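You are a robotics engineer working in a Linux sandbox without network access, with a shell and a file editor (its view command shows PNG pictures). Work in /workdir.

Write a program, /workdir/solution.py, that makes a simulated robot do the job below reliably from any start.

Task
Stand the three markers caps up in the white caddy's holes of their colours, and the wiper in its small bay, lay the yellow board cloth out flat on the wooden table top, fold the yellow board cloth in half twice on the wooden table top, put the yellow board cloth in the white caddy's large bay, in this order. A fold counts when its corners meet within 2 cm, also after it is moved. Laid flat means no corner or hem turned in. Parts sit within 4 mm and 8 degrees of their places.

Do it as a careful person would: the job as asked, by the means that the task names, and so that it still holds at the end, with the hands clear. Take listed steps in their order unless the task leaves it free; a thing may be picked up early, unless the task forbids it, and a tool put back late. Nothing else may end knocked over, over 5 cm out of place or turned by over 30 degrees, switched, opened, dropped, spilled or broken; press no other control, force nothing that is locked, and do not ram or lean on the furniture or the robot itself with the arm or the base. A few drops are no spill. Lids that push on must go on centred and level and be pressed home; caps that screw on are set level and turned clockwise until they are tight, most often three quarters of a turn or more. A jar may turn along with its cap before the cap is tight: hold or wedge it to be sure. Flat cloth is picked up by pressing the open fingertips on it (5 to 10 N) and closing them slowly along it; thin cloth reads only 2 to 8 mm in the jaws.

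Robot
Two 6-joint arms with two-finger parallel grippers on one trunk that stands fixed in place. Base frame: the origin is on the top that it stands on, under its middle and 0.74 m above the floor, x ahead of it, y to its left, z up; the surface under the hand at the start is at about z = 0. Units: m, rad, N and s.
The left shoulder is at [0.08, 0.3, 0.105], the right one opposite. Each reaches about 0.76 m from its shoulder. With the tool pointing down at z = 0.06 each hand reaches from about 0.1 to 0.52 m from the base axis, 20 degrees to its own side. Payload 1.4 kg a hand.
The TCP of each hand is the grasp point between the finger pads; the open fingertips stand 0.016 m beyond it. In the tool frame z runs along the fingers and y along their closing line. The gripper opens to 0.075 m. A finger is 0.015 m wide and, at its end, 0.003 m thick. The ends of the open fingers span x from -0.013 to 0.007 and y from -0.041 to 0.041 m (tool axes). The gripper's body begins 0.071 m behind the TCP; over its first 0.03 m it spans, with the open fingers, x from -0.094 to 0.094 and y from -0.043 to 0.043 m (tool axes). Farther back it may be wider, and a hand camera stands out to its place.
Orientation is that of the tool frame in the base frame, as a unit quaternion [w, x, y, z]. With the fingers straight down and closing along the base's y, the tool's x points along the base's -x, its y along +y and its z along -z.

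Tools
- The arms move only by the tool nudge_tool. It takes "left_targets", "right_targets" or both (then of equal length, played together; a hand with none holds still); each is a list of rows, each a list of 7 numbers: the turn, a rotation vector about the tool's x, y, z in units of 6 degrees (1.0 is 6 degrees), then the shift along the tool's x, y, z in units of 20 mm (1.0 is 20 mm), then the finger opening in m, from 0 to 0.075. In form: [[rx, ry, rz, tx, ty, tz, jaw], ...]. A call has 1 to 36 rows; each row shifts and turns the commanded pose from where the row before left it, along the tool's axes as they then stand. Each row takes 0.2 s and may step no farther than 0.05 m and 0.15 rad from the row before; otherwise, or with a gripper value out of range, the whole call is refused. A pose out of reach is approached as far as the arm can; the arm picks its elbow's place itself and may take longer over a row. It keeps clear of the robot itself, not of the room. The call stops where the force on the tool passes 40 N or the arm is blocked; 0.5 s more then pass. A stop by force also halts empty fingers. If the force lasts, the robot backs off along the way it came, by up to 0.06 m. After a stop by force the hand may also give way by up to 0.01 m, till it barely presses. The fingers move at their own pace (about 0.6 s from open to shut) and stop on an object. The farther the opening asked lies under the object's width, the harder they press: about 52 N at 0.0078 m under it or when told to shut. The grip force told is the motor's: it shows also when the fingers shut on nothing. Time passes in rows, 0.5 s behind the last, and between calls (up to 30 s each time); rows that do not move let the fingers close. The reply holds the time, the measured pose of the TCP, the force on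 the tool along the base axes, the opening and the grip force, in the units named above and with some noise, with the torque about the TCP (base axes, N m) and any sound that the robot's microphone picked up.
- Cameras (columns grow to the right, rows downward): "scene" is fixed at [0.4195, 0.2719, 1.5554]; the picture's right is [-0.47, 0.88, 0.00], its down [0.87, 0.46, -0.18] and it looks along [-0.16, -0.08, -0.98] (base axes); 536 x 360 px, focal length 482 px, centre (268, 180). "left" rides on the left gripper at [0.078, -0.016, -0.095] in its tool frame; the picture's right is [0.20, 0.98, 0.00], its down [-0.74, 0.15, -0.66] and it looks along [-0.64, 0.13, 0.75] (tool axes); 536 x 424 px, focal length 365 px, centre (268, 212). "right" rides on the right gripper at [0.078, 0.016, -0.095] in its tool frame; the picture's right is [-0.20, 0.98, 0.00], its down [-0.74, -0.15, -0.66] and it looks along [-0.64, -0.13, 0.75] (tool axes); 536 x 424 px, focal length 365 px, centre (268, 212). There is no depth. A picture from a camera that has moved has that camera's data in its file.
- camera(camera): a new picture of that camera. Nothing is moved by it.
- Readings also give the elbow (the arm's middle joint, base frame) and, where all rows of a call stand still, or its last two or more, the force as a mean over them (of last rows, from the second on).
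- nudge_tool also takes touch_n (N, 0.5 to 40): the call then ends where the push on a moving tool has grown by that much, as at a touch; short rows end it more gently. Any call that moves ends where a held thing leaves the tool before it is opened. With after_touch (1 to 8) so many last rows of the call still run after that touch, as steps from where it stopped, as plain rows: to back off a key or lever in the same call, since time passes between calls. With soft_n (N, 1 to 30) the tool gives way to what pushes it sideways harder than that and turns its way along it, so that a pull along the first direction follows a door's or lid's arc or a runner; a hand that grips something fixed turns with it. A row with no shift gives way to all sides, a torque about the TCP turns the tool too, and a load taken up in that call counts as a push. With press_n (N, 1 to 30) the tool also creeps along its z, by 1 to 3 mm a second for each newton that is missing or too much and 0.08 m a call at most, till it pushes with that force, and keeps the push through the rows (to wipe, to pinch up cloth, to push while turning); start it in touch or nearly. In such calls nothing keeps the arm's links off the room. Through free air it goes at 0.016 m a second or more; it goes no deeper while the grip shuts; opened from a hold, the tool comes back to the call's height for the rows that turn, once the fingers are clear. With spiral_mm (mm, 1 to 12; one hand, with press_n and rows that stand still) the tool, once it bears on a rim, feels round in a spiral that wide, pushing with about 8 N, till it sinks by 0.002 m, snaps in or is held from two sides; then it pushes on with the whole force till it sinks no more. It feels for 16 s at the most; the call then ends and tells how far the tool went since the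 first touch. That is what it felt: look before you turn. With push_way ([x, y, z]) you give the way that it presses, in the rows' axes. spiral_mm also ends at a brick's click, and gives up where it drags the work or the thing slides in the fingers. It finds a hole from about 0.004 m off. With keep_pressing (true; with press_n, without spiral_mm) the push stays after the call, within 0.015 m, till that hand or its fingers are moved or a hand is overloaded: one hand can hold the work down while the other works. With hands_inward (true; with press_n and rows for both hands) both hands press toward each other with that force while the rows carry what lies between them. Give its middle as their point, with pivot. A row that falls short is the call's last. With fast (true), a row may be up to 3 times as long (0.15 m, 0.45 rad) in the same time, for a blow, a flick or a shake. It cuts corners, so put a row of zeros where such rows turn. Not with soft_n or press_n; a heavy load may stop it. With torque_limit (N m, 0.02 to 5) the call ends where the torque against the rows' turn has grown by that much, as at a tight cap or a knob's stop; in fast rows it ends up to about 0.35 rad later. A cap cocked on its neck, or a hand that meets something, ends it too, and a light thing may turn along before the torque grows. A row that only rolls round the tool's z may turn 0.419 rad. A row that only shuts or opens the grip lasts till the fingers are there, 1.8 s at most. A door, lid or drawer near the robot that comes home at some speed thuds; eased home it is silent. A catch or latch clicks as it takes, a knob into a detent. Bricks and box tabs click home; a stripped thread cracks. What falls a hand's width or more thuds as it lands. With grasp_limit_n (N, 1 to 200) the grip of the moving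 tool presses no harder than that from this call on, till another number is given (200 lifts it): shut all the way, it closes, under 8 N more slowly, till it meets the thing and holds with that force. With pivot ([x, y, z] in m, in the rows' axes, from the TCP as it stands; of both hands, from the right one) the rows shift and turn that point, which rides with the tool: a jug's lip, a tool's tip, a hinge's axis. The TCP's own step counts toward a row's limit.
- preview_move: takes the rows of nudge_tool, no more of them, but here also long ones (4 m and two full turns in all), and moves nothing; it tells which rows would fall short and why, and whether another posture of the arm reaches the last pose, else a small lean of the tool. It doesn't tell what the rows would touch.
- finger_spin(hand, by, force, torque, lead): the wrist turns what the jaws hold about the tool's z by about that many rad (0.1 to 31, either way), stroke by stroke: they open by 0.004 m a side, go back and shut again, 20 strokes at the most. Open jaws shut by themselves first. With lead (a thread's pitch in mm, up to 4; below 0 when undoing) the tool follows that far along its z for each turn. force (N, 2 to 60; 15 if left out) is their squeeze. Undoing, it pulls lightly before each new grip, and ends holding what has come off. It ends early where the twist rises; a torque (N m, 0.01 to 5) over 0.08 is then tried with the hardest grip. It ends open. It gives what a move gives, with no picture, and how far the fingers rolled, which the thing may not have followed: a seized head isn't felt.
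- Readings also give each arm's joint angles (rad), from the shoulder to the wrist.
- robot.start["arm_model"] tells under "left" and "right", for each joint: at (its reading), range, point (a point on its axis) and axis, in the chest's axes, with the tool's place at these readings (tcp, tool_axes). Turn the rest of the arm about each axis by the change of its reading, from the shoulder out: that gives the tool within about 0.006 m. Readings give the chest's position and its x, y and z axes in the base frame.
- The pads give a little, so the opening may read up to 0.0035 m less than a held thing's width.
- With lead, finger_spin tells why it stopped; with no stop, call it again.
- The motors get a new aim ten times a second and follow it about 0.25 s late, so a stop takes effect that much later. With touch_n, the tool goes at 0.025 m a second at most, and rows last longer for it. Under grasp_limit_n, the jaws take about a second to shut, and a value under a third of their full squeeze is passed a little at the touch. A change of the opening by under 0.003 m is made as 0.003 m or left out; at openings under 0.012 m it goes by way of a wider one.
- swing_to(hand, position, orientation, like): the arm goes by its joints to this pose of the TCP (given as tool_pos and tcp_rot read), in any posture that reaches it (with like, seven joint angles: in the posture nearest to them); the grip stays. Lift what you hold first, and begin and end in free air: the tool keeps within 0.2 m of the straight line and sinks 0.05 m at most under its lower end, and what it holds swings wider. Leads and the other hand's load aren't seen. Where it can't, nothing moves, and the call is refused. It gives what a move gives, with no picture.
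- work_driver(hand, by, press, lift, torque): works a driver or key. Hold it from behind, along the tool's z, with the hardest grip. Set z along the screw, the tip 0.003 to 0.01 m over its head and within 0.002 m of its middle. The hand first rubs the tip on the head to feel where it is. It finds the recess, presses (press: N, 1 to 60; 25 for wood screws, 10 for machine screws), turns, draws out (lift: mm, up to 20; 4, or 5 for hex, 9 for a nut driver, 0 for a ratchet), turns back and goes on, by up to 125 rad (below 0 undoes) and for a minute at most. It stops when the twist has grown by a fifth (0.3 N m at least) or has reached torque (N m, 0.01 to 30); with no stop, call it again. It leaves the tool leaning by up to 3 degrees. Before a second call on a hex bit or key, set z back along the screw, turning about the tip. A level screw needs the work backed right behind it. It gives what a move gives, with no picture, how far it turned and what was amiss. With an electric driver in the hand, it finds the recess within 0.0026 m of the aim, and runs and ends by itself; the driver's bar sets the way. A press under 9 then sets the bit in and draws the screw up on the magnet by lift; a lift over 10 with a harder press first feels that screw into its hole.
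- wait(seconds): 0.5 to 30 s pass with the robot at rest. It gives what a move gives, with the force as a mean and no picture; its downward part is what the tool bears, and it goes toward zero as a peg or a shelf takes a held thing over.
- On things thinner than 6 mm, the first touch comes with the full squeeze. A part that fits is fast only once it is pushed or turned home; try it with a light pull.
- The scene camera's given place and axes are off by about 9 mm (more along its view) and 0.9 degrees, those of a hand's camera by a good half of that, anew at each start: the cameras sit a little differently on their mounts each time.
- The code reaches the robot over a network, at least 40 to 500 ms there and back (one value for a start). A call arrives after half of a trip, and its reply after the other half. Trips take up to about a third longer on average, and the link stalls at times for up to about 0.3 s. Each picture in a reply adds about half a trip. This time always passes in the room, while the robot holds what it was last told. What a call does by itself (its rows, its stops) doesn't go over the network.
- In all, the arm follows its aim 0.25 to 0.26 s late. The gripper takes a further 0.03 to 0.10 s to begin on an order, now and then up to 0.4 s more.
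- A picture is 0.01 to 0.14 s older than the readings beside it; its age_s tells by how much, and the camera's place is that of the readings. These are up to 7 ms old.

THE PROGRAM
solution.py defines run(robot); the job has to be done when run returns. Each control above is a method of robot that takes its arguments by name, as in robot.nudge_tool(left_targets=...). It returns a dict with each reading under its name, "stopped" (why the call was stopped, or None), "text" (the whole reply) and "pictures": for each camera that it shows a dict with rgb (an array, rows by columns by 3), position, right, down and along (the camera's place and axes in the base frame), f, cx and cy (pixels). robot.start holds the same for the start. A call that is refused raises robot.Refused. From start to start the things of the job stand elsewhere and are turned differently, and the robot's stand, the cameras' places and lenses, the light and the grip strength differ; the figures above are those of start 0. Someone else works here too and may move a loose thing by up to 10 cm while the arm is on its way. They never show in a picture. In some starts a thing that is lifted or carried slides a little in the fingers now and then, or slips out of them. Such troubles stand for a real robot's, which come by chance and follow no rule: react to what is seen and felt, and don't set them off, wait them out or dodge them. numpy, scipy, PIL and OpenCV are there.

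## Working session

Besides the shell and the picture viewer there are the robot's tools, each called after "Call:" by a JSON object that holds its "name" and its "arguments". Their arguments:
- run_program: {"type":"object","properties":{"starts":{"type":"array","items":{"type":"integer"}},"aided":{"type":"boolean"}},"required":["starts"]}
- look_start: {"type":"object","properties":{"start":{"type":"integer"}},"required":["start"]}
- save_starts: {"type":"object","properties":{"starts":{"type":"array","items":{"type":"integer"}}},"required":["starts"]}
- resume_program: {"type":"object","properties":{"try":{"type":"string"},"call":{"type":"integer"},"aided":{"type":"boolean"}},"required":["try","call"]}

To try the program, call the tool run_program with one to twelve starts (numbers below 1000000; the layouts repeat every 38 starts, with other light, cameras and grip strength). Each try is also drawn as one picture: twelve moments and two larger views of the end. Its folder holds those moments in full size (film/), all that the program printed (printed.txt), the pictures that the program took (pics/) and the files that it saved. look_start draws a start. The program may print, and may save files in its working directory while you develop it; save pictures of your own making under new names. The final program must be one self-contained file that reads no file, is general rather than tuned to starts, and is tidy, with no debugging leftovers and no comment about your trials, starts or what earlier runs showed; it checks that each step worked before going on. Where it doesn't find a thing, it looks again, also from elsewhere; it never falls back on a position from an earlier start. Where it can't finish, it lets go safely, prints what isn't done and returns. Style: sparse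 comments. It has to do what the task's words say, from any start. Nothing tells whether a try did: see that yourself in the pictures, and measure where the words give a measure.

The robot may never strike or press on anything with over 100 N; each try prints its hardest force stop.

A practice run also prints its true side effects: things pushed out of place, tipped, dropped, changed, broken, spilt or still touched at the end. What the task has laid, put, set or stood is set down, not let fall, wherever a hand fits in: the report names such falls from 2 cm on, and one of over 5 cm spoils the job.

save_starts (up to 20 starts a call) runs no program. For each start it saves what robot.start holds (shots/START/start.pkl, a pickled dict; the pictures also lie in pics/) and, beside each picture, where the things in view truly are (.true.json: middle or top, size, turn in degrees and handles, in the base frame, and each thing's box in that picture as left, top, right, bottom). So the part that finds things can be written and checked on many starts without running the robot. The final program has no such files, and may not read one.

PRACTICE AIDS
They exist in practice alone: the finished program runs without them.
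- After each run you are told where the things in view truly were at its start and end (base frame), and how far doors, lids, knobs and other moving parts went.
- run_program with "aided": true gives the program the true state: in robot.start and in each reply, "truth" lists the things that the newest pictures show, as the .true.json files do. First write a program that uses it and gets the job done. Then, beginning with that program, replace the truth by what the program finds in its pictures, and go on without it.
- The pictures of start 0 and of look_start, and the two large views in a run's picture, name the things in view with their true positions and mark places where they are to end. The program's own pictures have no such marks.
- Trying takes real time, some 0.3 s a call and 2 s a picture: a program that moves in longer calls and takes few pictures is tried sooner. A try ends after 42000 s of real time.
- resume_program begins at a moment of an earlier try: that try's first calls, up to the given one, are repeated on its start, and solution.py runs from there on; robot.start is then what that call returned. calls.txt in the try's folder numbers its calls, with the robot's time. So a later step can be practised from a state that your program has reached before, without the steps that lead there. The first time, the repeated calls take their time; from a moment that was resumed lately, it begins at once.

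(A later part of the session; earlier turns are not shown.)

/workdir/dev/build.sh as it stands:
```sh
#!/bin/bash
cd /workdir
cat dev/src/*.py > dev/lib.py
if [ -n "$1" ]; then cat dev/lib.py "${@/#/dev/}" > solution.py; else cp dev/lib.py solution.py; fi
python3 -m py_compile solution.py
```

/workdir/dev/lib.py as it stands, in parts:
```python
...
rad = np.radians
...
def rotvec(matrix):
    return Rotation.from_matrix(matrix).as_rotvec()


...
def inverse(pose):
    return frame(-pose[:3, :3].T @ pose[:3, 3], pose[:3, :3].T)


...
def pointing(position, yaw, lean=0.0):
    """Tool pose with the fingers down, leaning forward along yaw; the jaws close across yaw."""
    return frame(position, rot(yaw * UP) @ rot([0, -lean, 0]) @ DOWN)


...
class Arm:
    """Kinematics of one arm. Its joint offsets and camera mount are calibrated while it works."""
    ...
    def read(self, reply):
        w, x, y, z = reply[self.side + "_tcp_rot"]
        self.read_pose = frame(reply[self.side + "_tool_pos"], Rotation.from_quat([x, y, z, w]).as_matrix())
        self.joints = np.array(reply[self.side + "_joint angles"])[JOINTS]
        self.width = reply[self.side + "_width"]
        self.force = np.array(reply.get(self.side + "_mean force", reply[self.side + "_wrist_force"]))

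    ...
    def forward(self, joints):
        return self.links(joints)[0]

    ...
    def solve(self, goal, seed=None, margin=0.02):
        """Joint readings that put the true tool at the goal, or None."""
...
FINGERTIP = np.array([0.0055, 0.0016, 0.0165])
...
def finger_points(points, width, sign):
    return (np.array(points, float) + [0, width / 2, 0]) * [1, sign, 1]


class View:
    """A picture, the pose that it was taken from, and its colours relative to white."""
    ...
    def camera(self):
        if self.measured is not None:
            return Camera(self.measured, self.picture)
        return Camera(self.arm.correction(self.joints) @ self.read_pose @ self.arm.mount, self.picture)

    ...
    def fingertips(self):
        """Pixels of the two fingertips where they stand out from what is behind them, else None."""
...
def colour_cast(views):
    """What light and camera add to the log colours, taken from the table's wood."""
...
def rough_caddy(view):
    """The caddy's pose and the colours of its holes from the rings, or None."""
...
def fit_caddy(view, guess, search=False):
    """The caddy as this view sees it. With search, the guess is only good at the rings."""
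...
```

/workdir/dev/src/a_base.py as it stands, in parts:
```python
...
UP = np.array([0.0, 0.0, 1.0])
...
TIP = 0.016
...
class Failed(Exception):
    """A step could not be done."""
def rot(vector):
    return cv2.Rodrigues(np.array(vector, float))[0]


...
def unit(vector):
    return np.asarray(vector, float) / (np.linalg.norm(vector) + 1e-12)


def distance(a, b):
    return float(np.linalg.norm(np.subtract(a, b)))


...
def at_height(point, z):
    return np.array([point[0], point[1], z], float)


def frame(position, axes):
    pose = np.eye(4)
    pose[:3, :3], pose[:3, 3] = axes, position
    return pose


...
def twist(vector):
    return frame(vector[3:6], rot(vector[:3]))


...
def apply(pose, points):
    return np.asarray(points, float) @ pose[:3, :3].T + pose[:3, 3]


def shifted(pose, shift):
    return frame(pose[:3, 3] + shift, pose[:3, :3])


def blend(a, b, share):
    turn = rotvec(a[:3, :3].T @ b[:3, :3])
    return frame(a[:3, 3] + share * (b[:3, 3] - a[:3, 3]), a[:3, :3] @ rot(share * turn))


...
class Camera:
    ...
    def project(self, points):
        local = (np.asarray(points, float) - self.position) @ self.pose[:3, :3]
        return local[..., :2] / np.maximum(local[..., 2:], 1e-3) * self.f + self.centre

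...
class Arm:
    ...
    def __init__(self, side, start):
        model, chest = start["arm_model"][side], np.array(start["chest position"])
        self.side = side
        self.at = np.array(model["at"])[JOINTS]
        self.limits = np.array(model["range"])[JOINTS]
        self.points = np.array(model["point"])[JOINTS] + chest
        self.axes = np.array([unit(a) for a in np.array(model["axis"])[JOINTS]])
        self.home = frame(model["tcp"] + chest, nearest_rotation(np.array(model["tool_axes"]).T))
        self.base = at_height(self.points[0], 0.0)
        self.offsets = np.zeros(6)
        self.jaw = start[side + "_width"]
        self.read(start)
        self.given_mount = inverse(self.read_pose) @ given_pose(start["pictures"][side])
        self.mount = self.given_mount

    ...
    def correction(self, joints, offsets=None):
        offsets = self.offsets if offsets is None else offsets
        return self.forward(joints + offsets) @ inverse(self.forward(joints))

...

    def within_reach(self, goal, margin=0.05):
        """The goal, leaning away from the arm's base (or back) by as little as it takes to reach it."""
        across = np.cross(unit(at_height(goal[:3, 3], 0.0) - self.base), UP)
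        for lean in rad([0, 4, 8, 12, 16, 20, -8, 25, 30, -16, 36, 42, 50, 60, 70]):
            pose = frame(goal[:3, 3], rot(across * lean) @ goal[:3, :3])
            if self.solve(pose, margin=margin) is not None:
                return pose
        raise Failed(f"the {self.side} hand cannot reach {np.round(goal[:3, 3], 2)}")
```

```bash
cd /workdir && cat dev/src/c_vision.py dev/src/d_things.py
```

```text
WOOD = np.array([0.17, 0.0, -0.31])
COLOURS = ("red", "green", "blue")
FINGERTIP = np.array([0.0055, 0.0016, 0.0165])
FINGER_FACES = (
    [(0.006, 0, 0.017), (0.006, 0.0035, 0.017), (0.006, 0.0075, -0.01), (0.005, 0.026, -0.047), (0.008, 0.027, -0.085),
     (0.008, 0, -0.085)],
    [(0.006, 0, 0.017), (-0.006, 0, 0.015), (-0.0215, 0, -0.002), (-0.043, 0, -0.038), (-0.045, 0, -0.07),
     (0.008, 0, -0.085)])


def sample(image, pixels, outside=0.0):
    flat = np.ascontiguousarray(pixels, np.float32).reshape(-1, pixels.shape[-2], 2)
    values = cv2.remap(image, flat, None, cv2.INTER_LINEAR, borderValue=(outside,) * 4)
    return values.reshape(pixels.shape[:-1] + image.shape[2:])


def finger_points(points, width, sign):
    return (np.array(points, float) + [0, width / 2, 0]) * [1, sign, 1]


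class View:
    """A picture, the pose that it was taken from, and its colours relative to white."""

    def __init__(self, picture, arm=None, cast=None):
        self.picture, self.arm = picture, arm
        self.grey = cv2.GaussianBlur(picture["rgb"].astype(np.float32), (0, 0), 0.6)
        self.log = np.log(self.grey + 4) - np.float32(0 if cast is None else cast)
        self.clear = np.ones(self.grey.shape[:2], np.float32)
        self.measured = given_pose(picture) if arm is None else None
        if arm is not None:
            self.joints, self.width = arm.joints, arm.width
            self.read_pose = given_pose(picture) @ inverse(arm.given_mount)
            self.mask_fingers()

    def mask_fingers(self):
        fingers = np.zeros(self.clear.shape, np.uint8)
        for sign in (-1, 1):
            for face in FINGER_FACES:
                outline = self.tool_camera.project(finger_points(face, self.width, sign))
                cv2.fillPoly(fingers, [np.round(outline).astype(np.int32)], 1)
        fingers[int(self.tool_camera.project([0.022, 0.0, -0.071])[1]):] = 1
        self.clear = np.float32(1 - cv2.dilate(fingers, np.ones((7, 7), np.uint8)))

    @property
    def tool_camera(self):
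        return Camera(self.arm.mount, self.picture)

    @property
    def camera(self):
        if self.measured is not None:
            return Camera(self.measured, self.picture)
        return Camera(self.arm.correction(self.joints) @ self.read_pose @ self.arm.mount, self.picture)

    def likeness(self, colour):
        """From 0 to 1 for each pixel; 0.5 is the colour's border."""
        a, b = self.log[..., 0] - self.log[..., 1], self.log[..., 2] - self.log[..., 1]
        margin = {
            "red": lambda: np.minimum(a + 0.7 * b, a - b) - 0.3,
            "green": lambda: -a - np.maximum(b, 0) * 1.5 - 0.22,
            "blue": lambda: b - np.maximum(a, 0) - 0.25,
            "orange": lambda: np.minimum(a - 0.37, -b - 0.25),
            "yellow": lambda: -b - 1.2 * np.maximum(np.abs(a - 0.14) - 0.08, 0) - 0.55,
            "wood": lambda: 0.17 - np.hypot(a - WOOD[0], b - WOOD[2]),
            "white": lambda: 0.16 - np.hypot(a, b),
        }[colour]()
        return np.float32(np.clip(0.5 + 2.5 * margin, 0, 1))

    def blobs(self, colour, z, smallest, largest):
        """Outlines, on the plane at height z, of the patches of a colour with an area in this range."""
        mask = np.uint8(self.likeness(colour) * self.clear > 0.5)
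        mask = cv2.morphologyEx(mask, cv2.MORPH_CLOSE, np.ones((3, 3), np.uint8))
        camera, found = self.camera, []
        for contour in cv2.findContours(mask, cv2.RETR_EXTERNAL, cv2.CHAIN_APPROX_NONE)[0]:
            if len(contour) >= 6:
                blob = Blob(contour[:, 0], camera, z)
                blob.cut = bool(sample(self.clear, blob.pixels[:, None] + [[2, 0], [-2, 0], [0, 2], [0, -2]]).min() < 0.5)
                if smallest < blob.area < largest:
                    found.append(blob)
        return found

    def fingertips(self):
        """Pixels of the two fingertips where they stand out from what is behind them, else None."""
        found = []
        for sign in (-1, 1):
            x, y = np.round(self.tool_camera.project(finger_points(FINGERTIP, self.width, sign))).astype(int)
            if y < 45 or not 45 < x < self.clear.shape[1] - 45:
                return None
            window = cv2.resize(self.grey[y - 45:y + 55, x - 45:x + 45].max(2), None, fx=4, fy=4)
            dark, light = np.percentile(window, 5), np.median(window[:60])
            labels = ndimage.label(window < (dark + light) / 2)[0]
            if light < 1.6 * dark or not labels[-1].any():
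                return None
            rows, columns = np.nonzero(labels == np.bincount(labels[-1])[1:].argmax() + 1)
            top = columns[rows < rows.min() + 12]
            if rows.min() < 8 or np.ptp(top) > 56:
                return None
            found.append([(top.mean() + 0.5) / 4 + x - 45.5, rows.min() / 4 + y - 45.5])
        return np.array(found)


class Blob:
    def __init__(self, pixels, camera, z):
        self.pixels, self.cut = pixels, False
        self.outline = camera.on_plane(pixels, z)
        moments = cv2.moments(np.float32(self.outline[:, :2] * 1000))
        total = max(moments["m00"], 1e-6)
        self.area = total * 1e-6
        self.centre = np.array([moments["m10"] / total / 1000, moments["m01"] / total / 1000, z])
        self.axis = 0.5 * np.arctan2(2 * moments["mu11"], moments["mu20"] - moments["mu02"])


class Plan:
    """A grid on the table, for top views."""

    def __init__(self, x_range, y_range, step):
        self.step, self.origin = step, np.array([x_range[0], y_range[0]])
        self.x, self.y = np.meshgrid(np.arange(*x_range, step), np.arange(*y_range, step))

    def draw(self, view, image, z=0.0, outside=0.0):
        return sample(image, view.camera.project(np.stack([self.x, self.y, np.full_like(self.x, z)], -1)), outside)

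    def to_table(self, cells):
        return np.asarray(cells, float) * self.step + self.origin

    def to_cells(self, points):
        return (np.asarray(points, float)[..., :2] - self.origin) / self.step


def colour_cast(views):
    """What light and camera add to the log colours, taken from the table's wood."""
    plan = Plan((0.1, 0.45), (-0.1, 0.55), 0.005)
    logs = np.concatenate([plan.draw(v, np.log(v.grey + 4))[plan.draw(v, v.clear) > 0.99] for v in views])
    chroma = logs - logs[:, 1:2]
    typical = np.median(chroma, 0)
    for _ in range(5):
        typical = np.median(chroma[np.linalg.norm(chroma - typical, axis=1) < 0.15], 0)
    return typical - WOOD


def match_edges(view, image, camera, points, tangents, reach):
    """For each model point in sight, the strongest edge within reach pixels along its normal."""
    pixels = camera.project(points)
    along = camera.project(points + 1e-3 * tangents) - pixels
    along /= np.linalg.norm(along, axis=1, keepdims=True) + 1e-9
    normals = along[:, ::-1] * [-1, 1]
    steps = np.arange(-reach - 1, reach + 1.01, 0.5)
    lines = pixels[:, None] + normals[:, None] * steps[None, :, None]
    profiles = sum(sample(image, lines + k * along[:, None]) for k in (-2, 0, 2)).reshape(*lines.shape[:2], -1) / 3
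    slope = np.linalg.norm(profiles[:, 2:] - profiles[:, :-2], axis=2)
    left, middle, right = slope[:, :-2], slope[:, 1:-1], slope[:, 2:]
    steps = steps[2:-2]
    usable = sample(view.clear, lines) > 0.99
    score = middle * np.exp(-0.5 * (steps / reach) ** 2) * (middle >= left) * (middle > right)
    score *= usable[:, :-4] & usable[:, 4:]
    best = np.arange(len(points)), score.argmax(1)
    offset = steps[best[1]] + 0.25 * (left - right)[best] / np.minimum((left - 2 * middle + right)[best], -1e-6)
    in_sight = usable[:, len(steps) // 2 + 2]
    good = in_sight & (score[best] > 0.035)
    return good, pixels + normals * offset[:, None], normals, int(in_sight.sum())


class Fit:
    """A thing's pose fitted to edges in pictures. spread is how far its six freedoms (turns, then shifts,
    in the axes of pivot) may be from the guess; model(eye) gives the edges that are seen from eye."""

    def __init__(self, sights, model, guess, spread, stages, pivot=None):
        pivot = guess if pivot is None else pivot
        spread, rest = np.array(spread, float), inverse(pivot) @ guess
        state = np.zeros(6)
        self.pose, self.share, self.count, self.covariance = guess, 0.0, 0, np.diag(spread ** 2)
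        for colour, reach in stages:
            matches, total = [], 0
            for view, camera in sights:
                points, tangents = model(apply(inverse(self.pose), camera.position))
                image = view.log if colour is None else view.likeness(colour)
                good, pixels, normals, seen = match_edges(view, image, camera, apply(self.pose, points),
                                                          tangents @ self.pose[:3, :3].T, reach)
                matches.append((camera, points[good], pixels[good], normals[good]))
                total += seen
            if sum(len(m[1]) for m in matches) < 10:
                self.share, self.count = 0.0, 0
                return

            def misses(x):
                pose = pivot @ twist(x * spread) @ rest
                return np.concatenate([((c.project(apply(pose, p)) - u) * n).sum(1) for c, p, u, n in matches])

            scale = reach / 4
            for _ in range(5):
                miss = misses(state)
                weight = 1 / (1 + (miss / scale) ** 2) / (2 * scale) ** 2
                jacobian = np.array([misses(state + 1e-3 * e) - miss for e in np.eye(6)]).T / 1e-3
                normal = jacobian.T * weight @ jacobian + np.eye(6)
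                state = state - np.linalg.solve(normal, jacobian.T * weight @ miss + state)
            self.pose = pivot @ twist(state * spread) @ rest
            self.count = int((np.abs(misses(state)) < 0.9).sum())
            self.share = self.count / max(total, 1)
            self.covariance = np.linalg.inv(normal) * np.outer(spread, spread)


def segments(pairs, spacing):
    points, tangents = [], []
    for a, b in np.array(pairs, float):
        count = max(2, int(distance(a, b) / spacing))
        points.append(a + (b - a) * (np.arange(count)[:, None] + 1) / (count + 1))
        tangents.append(np.tile(unit(b - a), (count, 1)))
    return np.concatenate(points), np.concatenate(tangents)


def arc(centre, radius, first, second, angles):
    cos, sin = np.cos(angles)[:, None], np.sin(angles)[:, None]
    return centre + radius * (cos * first + sin * second), cos * second - sin * first


def joined(parts):
    return tuple(np.concatenate(column) for column in zip(*parts))


# The caddy's frame: origin under its middle, x from the holes toward the large bay.
CADDY_HALF = np.array([0.1535, 0.097])
RIM_TOP, DECK_TOP, BLOCK_TOP, BAY_FLOOR = 0.0275, 0.0154, 0.05, 0.005
LARGE_BAY = np.array([0.0567, 0.0, BAY_FLOOR])
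SMALL_BAY = np.array([-0.0737, 0.0, BAY_FLOOR])
HOLES = np.array([[-0.1314, y, BLOCK_TOP] for y in (-0.06, 0.0, 0.06)])
RING_RADII = (0.0178, 0.0114)
CADDY_SOLIDS = np.array([
    [(-0.0402, -0.097, 0), (0.1535, -0.0932, RIM_TOP)], [(-0.0402, 0.0932, 0), (0.1535, 0.097, RIM_TOP)],
    [(-0.0402, -0.097, 0), (-0.0364, 0.097, RIM_TOP)], [(0.1497, -0.097, 0), (0.1535, 0.097, RIM_TOP)],
    [(-0.1535, -0.097, 0), (-0.1093, 0.097, BLOCK_TOP)], [(-0.1034, -0.097, 0), (-0.0963, 0.097, DECK_TOP)],
    [(-0.1034, -0.097, 0), (-0.0402, -0.0576, DECK_TOP)], [(-0.1034, 0.0576, 0), (-0.0402, 0.097, DECK_TOP)]])

# A marker's frame: origin at its foot, x toward its cap.
MARKER_LENGTH, MARKER_RADIUS, TOP_RADIUS = 0.134, 0.0092, 0.0066
BAND_FROM, BAND_TO, CAP_FROM, TAPER_FROM = 0.0315, 0.05, 0.088, 0.122
CAP_MIDDLE, BAND_MIDDLE = (CAP_FROM + MARKER_LENGTH) / 2, (BAND_FROM + BAND_TO) / 2

# The wiper's frame: origin under its middle, x along it.
WIPER_HALF = np.array([0.056, 0.021])
WIPER_TOP, FELT_TOP, WIPER_ROUNDING = 0.0286, 0.0046, 0.003

FREE = [0.08] * 3 + [0.03] * 3
ON_TABLE = [0.002, 0.002, 0.2, 0.02, 0.02, 0.001]


def rectangle(x0, x1, y, z):
    corners = [(x0, -y, z), (x1, -y, z), (x1, y, z), (x0, y, z)]
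    return list(zip(corners, corners[1:] + corners[:1]))


def ring_edges(eye=None):
    angles = np.arange(20) * np.pi / 10
    return joined(arc(hole, radius, *np.eye(3)[:2], angles) for hole in HOLES for radius in RING_RADII)


def caddy_edges(eye):
    lines = (rectangle(-0.0402, 0.1535, 0.097, RIM_TOP) + rectangle(-0.0364, 0.1497, 0.0932, RIM_TOP)
             + rectangle(-0.1535, -0.1093, 0.097, BLOCK_TOP) + rectangle(-0.0963, -0.0511, 0.0576, DECK_TOP)
             + [rectangle(-0.1034, -0.0402, 0.097, DECK_TOP)[k] for k in (0, 2, 3)])
    points, tangents = joined([segments(lines, 0.008), ring_edges()])
    crossings = (CADDY_SOLIDS[None] + [[3e-4], [-3e-4]] - points[:, None, None]) / (eye - points + 1e-9)[:, None, None]
    enter, leave = crossings.min(2).max(2), crossings.max(2).min(2)
    seen = ~((enter < leave) & (leave > 0) & (enter < 1)).any(1)
    return points[seen], tangents[seen]


def marker_axes(eye):
    facing = unit(eye * [0, 1, 1])
    return np.array([1.0, 0, 0]), facing, np.cross([1.0, 0, 0], facing)


def marker_edges(eye):
    axis, facing, side = marker_axes(eye)
    grazing = np.arccos(min(MARKER_RADIUS / np.linalg.norm(eye[1:]), 1.0))
    lines = []
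    for sign in (-1, 1):
        out = MARKER_RADIUS * (np.cos(grazing) * facing + sign * np.sin(grazing) * side)
        lines.append((axis * 0.006 + out, axis * TAPER_FROM + out))
    near = np.linspace(-0.75, 0.75, 11) * grazing
    circles = [arc(axis * s, MARKER_RADIUS, facing, side, near) for s in (BAND_FROM, BAND_TO, CAP_FROM)]
    top = np.linspace(-1.2, 1.2, 15) + (np.pi if eye[0] > MARKER_LENGTH else 0)
    return joined([segments(lines, 0.005), *circles, arc(axis * MARKER_LENGTH, TOP_RADIUS, facing, side, top)])


def marker_paint(eye):
    """Points on and beside a marker, +1 where it is coloured and -1 where it is not."""
    axis, facing, side = marker_axes(eye)
    along = np.arange(0.004, MARKER_LENGTH, 0.004)
    painted = np.where(((along > BAND_FROM) & (along < BAND_TO)) | (along > CAP_FROM), 1.0, -1.0)
    parts = [(np.outer(along, axis) + MARKER_RADIUS * (np.cos(a) * facing + np.sin(a) * side), painted) for a in (-0.7, 0, 0.7)]
    cap = np.outer(along[along > CAP_FROM], axis)
    parts += [(cap + sign * side * (MARKER_RADIUS + 0.002), -np.ones(len(cap))) for sign in (-1, 1)]
    beyond = np.pi if eye[0] > MARKER_LENGTH else 0
    for radius, gap, label in ((TOP_RADIUS - 0.002, -0.001, 1), (TOP_RADIUS + 0.002, 0.001, -1)):
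        points = arc(axis * (MARKER_LENGTH + gap), radius, facing, side, np.linspace(-1, 1, 9) + beyond)[0]
        parts.append((points, np.full(9, label)))
    return joined(parts)


def wiper_edges(eye):
    """The outline of the wiper's orange shell, a box with rounded edges."""
    middle = np.array([0, 0, (WIPER_TOP + FELT_TOP) / 2])
    half = np.r_[WIPER_HALF, (WIPER_TOP - FELT_TOP) / 2] - WIPER_ROUNDING
    lines = []
    for k, axis in enumerate(np.eye(3)):
        for first in np.eye(3)[(k + 1) % 3] * [[1], [-1]]:
            for second in np.eye(3)[(k + 2) % 3] * [[1], [-1]]:
                centre = middle + (first + second) * half
                if ((eye - centre) @ first > WIPER_ROUNDING) != ((eye - centre) @ second > WIPER_ROUNDING):
                    out = unit(np.cross(axis, eye - centre))
                    out *= WIPER_ROUNDING * np.sign(out @ (first + second))
                    lines.append((centre + out - axis * half, centre + out + axis * half))
    return segments(lines, 0.003)


def find_rings(view):
    """The colours and places of the caddy's three rings, in their order along the row, or None."""
    white, camera = view.likeness("white"), view.camera
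    candidates = []
    for colour in COLOURS:
        rings = []
        for blob in view.blobs(colour, BLOCK_TOP, 3e-4, 2.2e-3):
            around = arc(blob.centre, 0.0205, *np.eye(3)[:2], np.arange(16) * np.pi / 8)[0]
            if not blob.cut and np.mean(sample(white, camera.project(around)) > 0.4) > 0.25:
                rings.append((colour, blob.centre))
        candidates.append(rings)
    best, least = None, 0.03
    for trio in ((r, g, b) for r in candidates[0] for g in candidates[1] for b in candidates[2]):
        for k in range(3):
            row = [trio[k - 1], trio[k], trio[k - 2]]
            a, b, c = (ring[1] for ring in row)
            misfit = 2 * distance((a + c) / 2, b) + 0.7 * abs(distance(a, c) - 0.12)
            if misfit < least:
                best, least = row, misfit
    return best


def rough_caddy(view):
    """The caddy's pose and the colours of its holes from the rings, or None."""
    row = find_rings(view)
    if row is None:
        return None
    white, options = view.likeness("white") * view.clear, []
    for rings in (row, row[::-1]):
        yaw = bearing(rings[2][1] - rings[0][1]) - np.pi / 2
        pose = flat_frame(*(rings[1][1] - HOLES[1, 0] * heading(yaw))[:2], yaw)
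        inside = [(x, y, 0.01) for x in np.linspace(-0.09, 0.12, 12) for y in np.linspace(-0.07, 0.07, 8)]
        options.append((sample(white, view.camera.project(apply(pose, inside))).mean(), pose, [r[0] for r in rings]))
    return max(options, key=lambda option: option[0])[1:]


def fit_caddy(view, guess, search=False):
    """The caddy as this view sees it. With search, the guess is only good at the rings."""
    sights = [(view, view.camera)]
    if not search:
        return Fit(sights, caddy_edges, guess, FREE, [(None, r) for r in (8, 5, 3, 2)], view.camera.pose)
    pivot = guess @ frame(HOLES[1], np.eye(3))
    rings = Fit(sights, ring_edges, guess, FREE, [(None, r) for r in (8, 6, 4, 3, 2)], pivot).pose
    pivot = rings @ frame(HOLES[1], np.eye(3))
    starts = [pivot @ twist([0, tilt, 0, 0, 0, 0]) @ inverse(pivot) @ rings for tilt in rad([0, -1.5, 1.5, -3, 3])]
    return max((fit_caddy(view, start) for start in starts), key=lambda fit: fit.count)


def rough_marker(view, colour, caddy=None):
    """A lying marker's pose from its cap and its band, or None."""
    blobs = [b for b in view.blobs(colour, MARKER_RADIUS, 8e-5, 3e-3) if caddy is None or not on_holes(caddy, b.centre)]
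    white, camera = view.likeness("white"), view.camera
    best, least = None, 0.02
    for cap in blobs:
        for band in blobs:
            misfit = abs(distance(cap.centre, band.centre) - (CAP_MIDDLE - BAND_MIDDLE))
            if cap.area > 1.25 * band.area and cap.area > 3e-4 and not cap.cut and misfit < least:
                between = band.centre + np.outer([0.3, 0.4, 0.5], cap.centre - band.centre)
                if sample(white, camera.project(between)).mean() > 0.4:
                    best, least = (cap, band), misfit
    if best is None:
        return None
    yaw = bearing(best[0].centre - best[1].centre)
    foot = (best[0].centre + best[1].centre - heading(yaw) * (CAP_MIDDLE + BAND_MIDDLE)) / 2
    return flat_frame(foot[0], foot[1], yaw, MARKER_RADIUS)


def on_holes(caddy, point):
    x, y, _ = apply(inverse(caddy), point)
    return abs(x - HOLES[0, 0]) < 0.035 and abs(y) < 0.11


def fit_marker(sights, colour, guess, spread):
    stages = [(colour, 8), (colour, 5), (None, 4), (None, 2), (None, 2)]
    return Fit(sights, marker_edges, guess, spread, stages, guess @ frame([0.09, 0, 0], np.eye(3)))


def held_marker(view, colour, guess):
    """The pose in the tool's frame of the marker between the jaws."""
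    camera, likeness = view.tool_camera, (view.likeness(colour) - 0.5) * view.clear
    points, labels = marker_paint(apply(inverse(guess), camera.position))
    shifts = np.array([(x, 0, z) for x in np.arange(-0.024, 0.025, 0.002) for z in np.arange(-0.008, 0.013, 0.002)])
    best, most = guess, -np.inf
    for angle in rad(np.arange(-30, 31, 2)):
        turned = twist([0, angle, 0, 0, 0, 0]) @ guess
        scores = sample(likeness, camera.project(apply(turned, points) + shifts[:, None])) @ labels
        if scores.max() > most:
            best, most = shifted(turned, shifts[scores.argmax()]), scores.max()
    return fit_marker([(view, camera)], colour, best, [1e-4, 0.06, 0.06, 0.004, 0.004, 0.004])


def rough_wiper(view):
    blobs = [b for b in view.blobs("orange", 0.022, 2e-3, 0.014) if not b.cut]
    if not blobs:
        return None
    blob = max(blobs, key=lambda b: b.area)
    return flat_frame(*blob.centre[:2], blob.axis)


def fit_wiper(sights, guess, spread, reach=16):
    stages = [("orange", r) for r in (reach, 10, 6, 3)] + [(None, 2), (None, 2)]
    return Fit(sights, wiper_edges, guess, spread, stages)
```

View /workdir/start0/pics/000_scene.png

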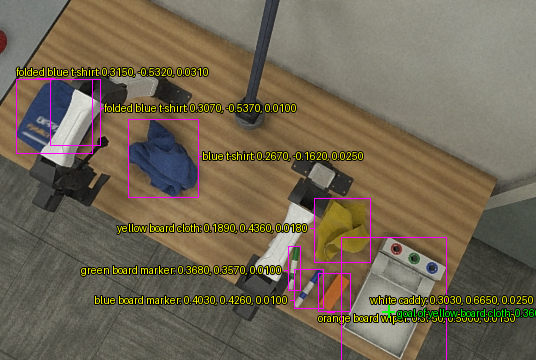

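```bash
cd /workdir && cat dev/exp_grasp.py dev/ov.py dev/sheet.py && cat shots/3/pics/*scene*.true.json | head -c 4000; ls shots/3/pics
```

```text
import pickle
def run(robot):
    b=Body(robot); L=b.left; R=b.right; log={}
    L.offsets=rad([-0.3,0,0.6,-0.9,0.6,0.9])
    T={t['name']:t for t in robot.start['truth']}
    def shot(tag,arm=L):
        p=b.picture(arm.side); log[tag]=dict(pic=p,r=b.reply,pose=arm.pose,q=arm.joints); print(tag,arm.position.round(4),arm.width,arm.force,b.reply['stopped'],b.reply['clock'])
    b.swing({L:L.solve(pointing([0.30,0.64,0.08],0.3)),R:R.solve(pointing([0.22,0.03,0.1],1.2))})
    for j in (0.075,0.06,0.045,0.03,0.018,0.0):
        b.grip({L:j,R:j}); shot(f'jaw{j}'); shot(f'rjaw{j}',R)
    b.swing({R:R.at})
    m=T['red board marker']; c=np.array(m['centre']); yaw=rad(m['yaw']-90); a=rad(20)
    g=c-heading(yaw)*0.03; g[2]=0.018
    L.jaw=0.045
    b.go(L,L.within_reach(shifted(L.pose,[0,0,0.05])))
    b.swing({L:L.solve(pointing(g+UP*0.08,yaw,a))}); shot('above')
    b.go(L,pointing(g+UP*0.02,yaw,a)); b.settle(L,pointing(g+UP*0.02,yaw,a)); shot('near')
    print(b.go(L,pointing(g-UP*0.015,yaw,a),speed=0.03,touch_n=6)); shot('touch'); print(b.reply['text'][-300:])
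    b.go(L,pointing(at_height(g,L.position[2]+0.003),yaw,a)); shot('pre')
    b.grip({L:0.0}); shot('closed'); held=inverse(L.pose)@frame(c,np.eye(3))
    b.go(L,shifted(L.pose,UP*0.15)); shot('lifted')
    P=pointing([0.303-0.1314,0.605,0.19],rad(8+180),-(np.pi/2-a))
    q=L.solve(P,[-1.7,.5,1.5,1,.4,1.3]); print(q)
    q0=L.joints; print([L.forward(q0+(q-q0)*s)[:3,3].round(2).tolist() for s in np.linspace(0,1,6)])
    print(b.swing({L:q})); b.settle(L,P); shot('over'); b.picture('scene')
    P=shifted(P,-UP*0.035); b.go(L,P); b.settle(L,P); shot('over2')
    print(b.go(L,shifted(P,-UP*0.07),speed=0.03,touch_n=5)); shot('in')
    b.grip({L:0.04}); shot('open')
    b.go(L,L.pose@frame([0,0,-0.05],np.eye(3))); shot('back')
    b.go(L,shifted(L.pose,UP*0.08))
    w=T['orange board wiper']; c=np.array(w['centre']); yaw=wrap(rad(w['yaw']),np.pi); L.jaw=0.065
    b.swing({L:L.solve(pointing(at_height(c,0.25),yaw,0.6))})
    b.swing({L:L.solve(pointing(at_height(c,0.1),yaw,0.1))}); shot('wabove')
    P=pointing(at_height(c,0.034),yaw); b.go(L,P); b.settle(L,P); shot('wnear'); b.grip({L:0.0}); shot('wclosed')
    b.go(L,shifted(P,UP*0.04)); b.go(L,pointing([0.26,0.665,0.08],np.pi/2)); shot('wover')
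    P=pointing([0.303-0.0737,0.665,0.055],np.pi/2); b.go(L,P); b.settle(L,P); shot('wover2')
    print(b.go(L,shifted(P,-UP*0.03),speed=0.03,touch_n=5)); shot('win'); b.grip({L:0.055}); shot('wopen')
    b.go(L,shifted(L.pose,UP*0.05)); shot('wup'); b.picture('scene')
    pickle.dump(log,open('log.pkl','wb'))
import numpy as np, cv2
from PIL import Image
def overlay(view,cam,items,scale=2,box=None,gain=1.4):
    from lib import apply, inverse
    im=cv2.resize(np.clip(view.picture['rgb']*gain,0,255).astype(np.uint8),None,fx=scale,fy=scale,interpolation=cv2.INTER_CUBIC)
    U=[]
    for model,pose in items:
        u=cam.project(apply(pose,model(apply(inverse(pose),cam.position))[0])); U.append(u)
        for p in u: cv2.circle(im,tuple(np.round((p+0.5)*scale-0.5).astype(int).tolist()),1,(255,0,255),-1)
    if box=='auto':
        U=np.concatenate(U); a=np.maximum(U.min(0)-12,0); b=U.max(0)+12; box=(*a,*b)
    if box is not None: b=(np.array(box)*scale).astype(int); im=im[b[1]:b[3],b[0]:b[2]]
    return im
def tile(ims,out='view/a.png',width=1500):
    x=y=h=0; P=[]
    for im in ims:
        if x+im.shape[1]>width and x>0: x=0;y+=h;h=0
        P.append((x,y)); x+=im.shape[1]+2; h=max(h,im.shape[0]+2)
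    W=Image.new('RGB',(max(p[0]+i.shape[1] for p,i in zip(P,ims)),y+h))
    for p,im in zip(P,ims): W.paste(Image.fromarray(im),p)
    W.save(out)
import sys,glob,os
from PIL import Image, ImageDraw
def sheet(files,out='view/a.png',cols=3,scale=1.0):
    ims=[Image.open(f).convert('RGB') for f in files]
    w=int(536*scale); h=int(max(i.height*536/i.width for i in ims)*scale)
    W=Image.new('RGB',(w*cols,h*((len(ims)+cols-1)//cols)))
    for k,(f,im) in enumerate(zip(files,ims)):
        im=im.resize((w,int(im.height*w/im.width)),Image.LANCZOS); ImageDraw.Draw(im).text((3,3),os.path.basename(f),fill=(255,0,255))
        W.paste(im,((k%cols)*w,(k//cols)*h))
    W.save(out)
if __name__=='__main__':
    sheet(sys.argv[3:],cols=int(sys.argv[1]),scale=float(sys.argv[2]))
{"time_s": 0.0, "things": [{"name": "red board marker", "centre": [0.311, 0.286, 0.01], "size": [0.021, 0.02, 0.134], "yaw": 88.0, "tilt": 90, "foot_top_z": [-0.002, 0.023], "box": [236, 201, 268, 207]}, {"name": "green board marker", "centre": [0.401, 0.379, 0.01], "size": [0.021, 0.02, 0.134], "yaw": 79.0, "tilt": 90, "foot_top_z": [-0.002, 0.023], "box": [214, 221, 246, 232]}, {"name": "blue board marker", "centre": [0.386, 0.459, 0.01], "size": [0.021, 0.02, 0.134], "yaw": 90.0, "tilt": 90, "foot_top_z": [-0.002, 0.023], "box": [216, 243, 250, 249]}, {"name": "orange board wiper", "centre": [0.406, 0.526, 0.015], "size": [0.112, 0.042, 0.029], "yaw": -180.0, "tilt": 0, "foot_top_z": [0.0, 0.029], "box": [213, 257, 242, 270]}, {"name": "yellow board cloth", "centre": [0.189, 0.436, 0.018], "corners": [[0.305, 0.396, 0.011], [0.214, 0.521, 0.015], [0.083, 0.466, 0.002], [0.118, 0.358, 0.002]], "top_z": 0.054, "own_corners": [[0.189, 0.353, 0.001], [0.083, 0.466, 0.002], [0.147, 0.486, 0.019], [0.291, 0.414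, 0.001]], "lies_open": 0.29, "box": [253, 219, 296, 261]}, {"name": "wooden table top", "top": [0.151, 0.035, 0.0], "size": [1.53, 0.678], "yaw": 90.0}, {"name": "white caddy's large bay", "top": [0.36, 0.665, 0.005], "size": [0.186, 0.186], "yaw": 90.0}, {"name": "white caddy", "centre": [0.303, 0.665, 0.025], "size": [0.194, 0.307, 0.05], "yaw": 90.0, "tilt": 0, "foot_top_z": [0.0, 0.05], "box": [211, 274, 297, 332]}, {"name": "blue t-shirt", "centre": [0.267, -0.162, 0.025], "corners": [[0.357, -0.082, 0.012], [0.256, -0.051, 0.016], [0.162, -0.268, 0.004], [0.29, -0.286, 0.017]], "top_z": 0.084, "own_corners": [[0.353, -0.161, 0.002], [0.269, -0.129, 0.014], [0.29, -0.261, 0.001], [0.283, -0.088, 0.001]], "lies_open": 0.19, "neck": [0.201, -0.249, 0.003], "box": [242, 90, 282, 136]}, {"name": "folded blue t-shirt", "centre": [0.315, -0.532, 0.031], "size": [0.215, 0.244, 0.021], "yaw": 91.0, "tilt": 0, "foot_top_z": [0.021, 0.041], "box": [229, 36, 274, 68]}, {"name": "folded blue t-shirt", "centre": [0.307, -0.537, 0.01], "size": [0.215, 0.244, 0.021], "yaw": 89.0, "tilt": 0, "foot_top_z": [-0.002, 0.022], "box": [233, 49, 275, 70]}]}000_left.json
000_left.png
000_left.true.json
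000_right.json
000_right.png
000_right.true.json
000_scene.json
000_scene.png
000_scene.true.json
```

```bash
cd /workdir && cat dev/exp_cal.py | tail -30; python3 - <<'E'
import pickle,numpy as np
L=pickle.load(open('runs/005_start3/log.pkl','rb'))
print(type(L),len(L)); e=L[1] if isinstance(L,list) else None
print(type(e), e.keys() if hasattr(e,'keys') else [type(x) for x in e])
s=pickle.load(open('shots/3/start.pkl','rb'))
m=s['arm_model']['left']
for k in m: print(k,np.round(m[k],3).tolist())
print(s['text'][:1500] if 'text' in s else s.keys())
E
```

```text
def quat(R):
    x,y,z,w=Rotation.from_matrix(R).as_quat(); return [float(w),float(x),float(y),float(z)]
def run(robot):
    d=robot.start; log=[]
    L=Chain(d['arm_model']['left'],np.array(d['chest position']))
    D=np.radians
    poses=[]
    def add(p,yaw,pitch=0,roll=0): poses.append((np.array(p),Rz(D(yaw))@Ry(D(-pitch))@Rx(D(roll))@DOWN))
    add([0.24,0.62,0.14],0); add([0.22,0.66,0.14],0); add([0.22,0.66,0.10],0); add([0.24,0.66,0.12],30)
    add([0.24,0.64,0.14],60); add([0.20,0.66,0.14],90); add([0.27,0.66,0.10],90); add([0.23,0.64,0.12],-30)
    add([0.25,0.66,0.2],0,15); add([0.26,0.66,0.25],40,20); add([0.2,0.62,0.14],0,-10);add([0.3,0.56,0.14],60,0)
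    add([0.30,0.50,0.14],90,0); add([0.36,0.50,0.14],110,0); add([0.24,0.66,0.09],130,0); add([0.24,0.62,0.14],0)
    for y,h in ((0.6,8),(0.665,10),(0.73,15)):
        for z in (0.19,0.13):
            poses.append((np.array([0.178,y,z]),Rz(D(h+180))@Ry(D(70))@DOWN))
    add([0.24,0.62,0.14],0)
    for p,R in poses:
        q=None
        for s in ([-1,.5,1.3,1.,1.5,0],[-1.7,.5,1.5,1.,0.4,1.3]):
            q=L.ik(p,R,s)
            if q is not None: break
        if q is None: print('no ik',p); continue
        try: r=robot.swing_to(hand='left',position=p.tolist(),orientation=quat(R),like=np.insert(q,2,0).tolist())
        except robot.Refused as e: print('refused',p,e); continue
        r=robot.wait(seconds=0.5)
        c=robot.camera(camera='left')
        log.append(dict(p=p,R=R,q=q,r=r,pic=c['pictures']['left']))
        print(p,r['left_tool_pos'],r['stopped'],np.round(np.delete(r['left_joint angles'],2)-q,3),r['left_wrist_force'],r['clock'])
        if abs(R[2,2])<0.5 and p[2]<0.15: robot.camera(camera='scene')
    pickle.dump(dict(start=d,log=log),open('log.pkl','wb'))
<class 'dict'> 2Traceback (most recent call last):
  File "<stdin>", line 4, in <module>
TypeError: 'NoneType' object is not iterable
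```

```bash
cd /workdir && python3 - <<'E'
import pickle,numpy as np,sys
sys.path.insert(0,'dev'); from lib import *
s=pickle.load(open('shots/3/start.pkl','rb'))
m=s['arm_model']['left']
for k in m: print(k,np.round(m[k],3).tolist())
print(s.keys())
L=pickle.load(open('runs/005_start3/log.pkl','rb'))
A=Arm('left',L['start'])
for e in L['log'][:15:2]:
    A.read(e['r']); d=inverse(A.forward(A.joints))@A.read_pose
    print((d[:3,3]*1000).round(1),np.degrees(rotvec(d[:3,:3])).round(2))
for z in (0.016,0.06,0.12):
  for lean in (0,-10,-20,-30,20):
    rs=[r for r in np.arange(0.0,0.7,0.01) if A.solve(pointing([0.06+r,0.3,z],0,rad(lean)),margin=0.03) is not None]
    print(z,lean,min(rs),max(rs))
E
```

```text
at [-1.082, 0.372, 0.0, 1.417, 1.343, 1.579, -1.078]
range [[-2.583, 3.019], [-1.536, 2.059], [0.0, 0.0], [0.035, 3.054], [-1.536, 1.536], [0.035, 3.107], [-2.059, 2.059]]
point [[0.06, 0.3, -0.041], [0.069, 0.318, 0.0], [0.069, 0.318, 0.0], [0.114, 0.402, 0.246], [0.233, 0.625, 0.252], [0.252, 0.66, 0.178], [0.233, 0.626, 0.142]]
axis [[0.0, 0.0, -1.0], [-0.883, 0.47, 0.0], [0.0, 0.0, 0.0], [-0.883, 0.47, 0.0], [-0.883, 0.47, 0.0], [0.469, 0.883, 0.01], [0.003, -0.013, 1.0]]Traceback (most recent call last):
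  File "<stdin>", line 5, in <module>
    return _wrapfunc(a, 'round', decimals=decimals, out=out)
    return _wrapit(obj, method, *args, **kwds)
    result = getattr(arr, method)(*args, **kwds)
numpy._core._exceptions._UFuncOutputCastingError: Cannot cast ufunc 'multiply' output from dtype('float64') to dtype('bool') with casting rule 'same_kind'
```

```bash
cd /workdir && python3 - <<'E'
import pickle,numpy as np,sys
sys.path.insert(0,'dev'); from lib import *
L=pickle.load(open('runs/005_start3/log.pkl','rb'))
A=Arm('left',L['start'])
for e in L['log'][:15:3]:
    A.read(e['r']); d=inverse(A.forward(A.joints))@A.read_pose
    print((d[:3,3]*1000).round(1),np.degrees(rotvec(d[:3,:3])).round(2))
for z in (0.016,0.06,0.12,0.2):
  o=[]
  for lean in (-20,0,20,40,60,80):
    rs=[r for r in np.arange(0.0,0.8,0.01) if A.solve(pointing([0.06+r,0.3,z],0,rad(lean)),margin=0.03) is not None]
    o.append((lean,round(min(rs),2),round(max(rs),2)) if rs else (lean,))
  print(z,[tuple(map(float,x)) for x in o])
E
```

```text
[-0.6  0.2 -0.1] [ 0.06 -0.05  0.06]
[ 0.4 -0.   0.3] [ 0.05  0.17 -0.11]
[-0.1 -0.2  0.1] [ 0.08 -0.05 -0.01]
[-0.   0.1 -0.1] [-0.12  0.09 -0.06]
[-0.1 -0.5 -0.2] [ 0.01 -0.06 -0.04]
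0.016 [(-20.0, 0.0, 0.35), (0.0, 0.0, 0.46), (20.0, 0.02, 0.55), (40.0, 0.11, 0.64), (60.0, 0.27, 0.71), (80.0, 0.38, 0.76)]
0.06 [(-20.0, 0.0, 0.3), (0.0, 0.01, 0.44), (20.0, 0.03, 0.53), (40.0, 0.08, 0.62), (60.0, 0.18, 0.7), (80.0, 0.34, 0.76)]
0.12 [(-20.0,), (0.0, 0.07, 0.38), (20.0, 0.05, 0.5), (40.0, 0.05, 0.6), (60.0, 0.15, 0.69), (80.0, 0.23, 0.75)]
0.2 [(-20.0,), (0.0,), (20.0, 0.12, 0.43), (40.0, 0.07, 0.55), (60.0, 0.04, 0.65), (80.0, 0.18, 0.73)]
```

```bash
cd /workdir && cat > dev/src/b_motion.py <<'E'


CLUTTER_TOP = 0.095
HAND_POINTS = np.array([(x, y * side, z) for side in (-1, 1) for x, y, z in (
    (0, 0.04, TIP), (-0.094, 0.043, -0.071), (0.1, 0.043, -0.071), (0.11, 0.03, -0.11), (-0.04, 0.04, -0.18))])


class Body:
    """Moves the arms through true poses and keeps their readings."""

    def __init__(self, robot):
        self.robot = robot
        self.left, self.right = Arm("left", robot.start), Arm("right", robot.start)
        self.reply = robot.start
        self.posts = []

    def call(self, tool, **arguments):
        reply = getattr(self.robot, tool)(**arguments)
        if "clock" in reply:
            self.reply = reply
            self.left.read(reply)
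            self.right.read(reply)
        return reply

    def play(self, paths, **options):
        """Runs paths of read poses, one row a pose. Returns why it stopped early, or None."""
        rows = {}
        for arm, path in paths.items():
            steps = [inverse(a) @ b for a, b in zip([arm.read_pose] + path, path)]
            rows[arm.side + "_targets"] = [
                [*map(float, rotvec(s[:3, :3]) / rad(6)), *map(float, s[:3, 3] / 0.02), float(arm.jaw)] for s in steps]
        for first in range(0, len(next(iter(rows.values()))), 36):
            stopped = self.call("nudge_tool", **{k: v[first:first + 36] for k, v in rows.items()}, **options)["stopped"]
            if stopped:
                return stopped
        return None

    def follow(self, routes, speed, spin=0.66, **options):
        """Runs equally long lists of joint readings together, in rows that start and end softly."""
        curves = {arm: [arm.read_pose] + [arm.forward(joints) for joints in route] for arm, route in routes.items()}
        cost = np.max([[max(distance(a[:3, 3], b[:3, 3]) / speed, np.linalg.norm(rotvec(a[:3, :3].T @ b[:3, :3])) / spin, 1e-6)
                        for a, b in zip(curve, curve[1:])] for curve in curves.values()], 0)
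        times = np.r_[0, np.cumsum(cost)]
        count = int(np.ceil(times[-1] / 0.2))
        weights = np.ones(count + 1 if count > 1 else 1)
        weights[[0, -1]] = 0.5
        marks = np.interp(np.cumsum(weights) / weights.sum() * times[-1], times, np.arange(len(times)))
        indices = np.minimum(marks.astype(int), len(cost) - 1)
        return self.play({arm: [blend(curve[i], curve[i + 1], m - i) for i, m in zip(indices, marks)]
                          for arm, curve in curves.items()}, **options)

    def glide(self, routes, speed=0.15, **options):
        """Straight lines through the true poses of each arm's route."""
        return self.follow({arm: arm.trace([arm.pose] + route, arm.joints) for arm, route in routes.items()}, speed, **options)

    def go(self, arm, *route, speed=0.15, **options):
        return self.glide({arm: list(route)}, speed, **options)

    def settle(self, arm, goal, tolerance=0.001, tries=3):
        for _ in range(tries):
            error = inverse(arm.pose) @ goal
            if np.linalg.norm(error[:3, 3]) < tolerance and np.linalg.norm(rotvec(error[:3, :3])) < 12 * tolerance:
                break
            self.go(arm, goal)

    def grip(self, jaws, rows=1, **options):
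        for arm, jaw in jaws.items():
            arm.jaw = jaw
        return self.play({arm: [arm.read_pose] * rows for arm in jaws}, **options)

    def headroom(self, arm, joints):
        """How far the hand and its load are above whatever may stand on the table."""
        points = apply(arm.forward(joints + arm.offsets), np.r_[HAND_POINTS, arm.load])
        tops = np.full(len(points), CLUTTER_TOP)
        for post in self.posts:
            tops = np.maximum(tops, post[2] + np.minimum(0.02, 0.1 - np.linalg.norm(points[:, :2] - post[:2], axis=1)))
        return float((points[:, 2] - tops).min())

    def rise(self, arm, joints):
        """Joint readings on the way straight up from these ones until the hand is clear."""
        route, start = [joints], arm.forward(joints + arm.offsets)
        for height in np.arange(0.015, 0.2, 0.015):
            if self.headroom(arm, route[-1]) > 0:
                break
            pose = arm.within_reach(shifted(start, UP * height), route[-1], margin=0.0)
            route.append(arm.solve(pose, route[-1], margin=0.0))
        return route

    def passage(self, arm, goal):
        """Joint readings that lead up, over everything and down to the goal's joint readings."""
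        up, down = self.rise(arm, arm.joints), self.rise(arm, goal)[::-1]
        shares = np.linspace(0, 1, 17)[1:-1, None]
        for hump in np.arange(0, 0.8, 0.05):
            over = up[-1] + shares * (down[0] - up[-1]) - hump * np.sin(np.pi * shares) * np.eye(6)[1]
            if min(self.headroom(arm, joints) for joints in over) > -0.003:
                break
        return up[1:] + list(over) + down

    def travel(self, goals, speed=0.22):
        """Takes each arm to a pose or to joint readings, from free air to free air."""
        routes = {}
        for arm, goal in goals.items():
            joints = goal if np.ndim(goal) == 1 else arm.solve(goal)
            if joints is None:
                raise Failed(f"the {arm.side} hand cannot reach {np.round(goal[:3, 3], 2)}")
            routes[arm] = self.passage(arm, joints)
        longest = max(map(len, routes.values()))
        stopped = self.follow({arm: route + route[-1:] * (longest - len(route)) for arm, route in routes.items()}, speed)
        if stopped:
            raise Failed(f"an arm was stopped on its way: {stopped}")
E
python3 - <<'E'
import re
p='/workdir/dev/src/a_base.py'; s=open(p).read()
old=s[s.index("    def within_reach"):]
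new='''    def within_reach(self, goal, seed=None, margin=0.05):
        """The goal, leaning away from the arm's base (or back) by as little as it takes to reach it."""
        across = np.cross(unit(at_height(goal[:3, 3], 0.0) - self.base), UP)
        for lean in rad([0, 4, 8, 12, 16, 20, -8, 25, 30, -16, 36, 42, 50, 60, 70]):
            pose = frame(goal[:3, 3], rot(across * lean) @ goal[:3, :3])
            if self.solve(pose, seed, margin) is not None:
                return pose
        raise Failed(f"the {self.side} hand cannot reach {np.round(goal[:3, 3], 2)}")

    def trace(self, poses, joints):
        """Joint readings along straight lines through the poses."""
        route, count = [], 4 if len(poses) < 5 else 1
        for a, b in zip(poses, poses[1:]):
            for k in range(count):
                joints = self.solve(blend(a, b, (k + 1) / count), joints, margin=-0.03)
                if joints is None:
                    raise Failed(f"the {self.side} hand cannot reach {np.round(b[:3, 3], 2)}")
                route.append(joints)
        return route
'''
s=s.replace(old,new)
s=s.replace('''        self.jaw = start[side + "_width"]
''','''        self.jaw = start[side + "_width"]
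        self.load = np.zeros((0, 3))
''')
open(p,'w').write(s)
E
cat > dev/src/e_calibration.py <<'E'


def unpack(pose):
    return np.r_[rotvec(pose[:3, :3]), pose[:3, 3]]


class Calibration:
    """Fits an arm's joint offsets and camera mount to views of the caddy and of the fingertips."""

    SPREAD = np.r_[1e-4, [0.03] * 5, [0.009] * 3, [0.005] * 3, 0.002, 0.002, 0.3, 0.1, 0.1, 0.002]
    NOISE = np.diag(np.r_[[rad(0.15)] * 3, [0.001] * 3] ** 2)

    def __init__(self, arm, caddy):
        self.arm, self.guess, self.caddy = arm, caddy, caddy
        self.state = np.zeros(len(self.SPREAD))
        self.sightings, self.tips = [], []

    def add(self, view, fit):
        whiten = np.linalg.cholesky(np.linalg.inv(fit.covariance + self.NOISE)).T
        self.sightings.append((view, inverse(view.camera.pose) @ fit.pose, whiten))
        self.add_fingertips(view)

    def add_fingertips(self, view):
        pixels = view.fingertips()
        if pixels is not None:
            points = np.array([finger_points(FINGERTIP, view.width, sign) for sign in (-1, 1)])
            self.tips.append((view.picture, points, pixels))

    def split(self, state):
        values = state * self.SPREAD
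        return values[:6], self.arm.given_mount @ twist(values[6:12]), self.guess @ twist(values[12:])

    def view_misses(self, state):
        offsets, mount, caddy = self.split(state)
        return [whiten @ unpack(seen @ inverse(caddy) @ self.arm.correction(view.joints, offsets) @ view.read_pose @ mount)
                for view, seen, whiten in self.sightings]

    def misses(self, state):
        mount = self.split(state)[1]
        tips = [(Camera(mount, picture).project(points) - pixels).ravel() / np.sqrt(len(self.tips))
                for picture, points, pixels in self.tips]
        return np.concatenate([state, *self.view_misses(state), *tips])

    def solve(self):
        """Updates the arm and returns each view's misfit, in units of its noise."""
        self.state = least_squares(self.misses, self.state, loss="soft_l1", f_scale=2.0, max_nfev=25).x
        self.arm.offsets, self.arm.mount, self.caddy = self.split(self.state)
        return np.array([np.sqrt(np.mean(miss ** 2)) for miss in self.view_misses(self.state)])
E
dev/build.sh && cat > dev/t9.py <<'E'
import sys,pickle,time; sys.path.insert(0,'dev'); from lib import *
np.set_printoptions(linewidth=200,suppress=True,precision=2)
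for st in (1,3,4):
    D=pickle.load(open(f'runs/005_start{st}/log.pkl','rb')); A=Arm('left',D['start'])
    views=[]
    for e in D['log']:
        A.read(e['r']); views.append((e,View(e['pic'],A)))
    cast=colour_cast([v for _,v in views[10:14]]); print('cast',cast)
    cal=None
    for k,(e,_) in enumerate(views):
        t=time.time()
        A.read(e['r']); v=View(e['pic'],A,cast); r=rough_caddy(v)
        if cal is None and r is None: print(k,'none'); continue
        if cal is None: cal=Calibration(A,r[0])
        f=fit_caddy(v,r[0] if r and len(cal.sightings)<3 else cal.caddy,search=len(cal.sightings)<3)
        if f.share>0.5 and f.count>60: cal.add(v,f)
        m=cal.solve() if cal.sightings else [0]
        print(k,r and r[1],f'{f.share:.2f}',f.count,len(cal.tips),'miss %.1f %.1f'%(m[-1],max(m)),np.degrees(A.offsets),unpack(cal.caddy)[2:]*[57.3,1e3,1e3,1e3],'%.1fs'%(time.time()-t))
    print(cal.state[6:12], cal.misses(cal.state)[-8:]*np.sqrt(len(cal.tips)))
E
python3 dev/t9.py
```

```text
cast [0.   0.   0.02]
0 none
1 none
2 none
3 none
4 none
5 none
6 none
7 none
8 none
9 none
10 none
11 none
12 none
13 none
14 noneTraceback (most recent call last):
  File "/workdir/dev/t9.py", line 19, in <module>
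    print(cal.state[6:12], cal.misses(cal.state)[-8:]*np.sqrt(len(cal.tips)))
          ^^^^^^^^^
AttributeError: 'NoneType' object has no attribute 'state'
```

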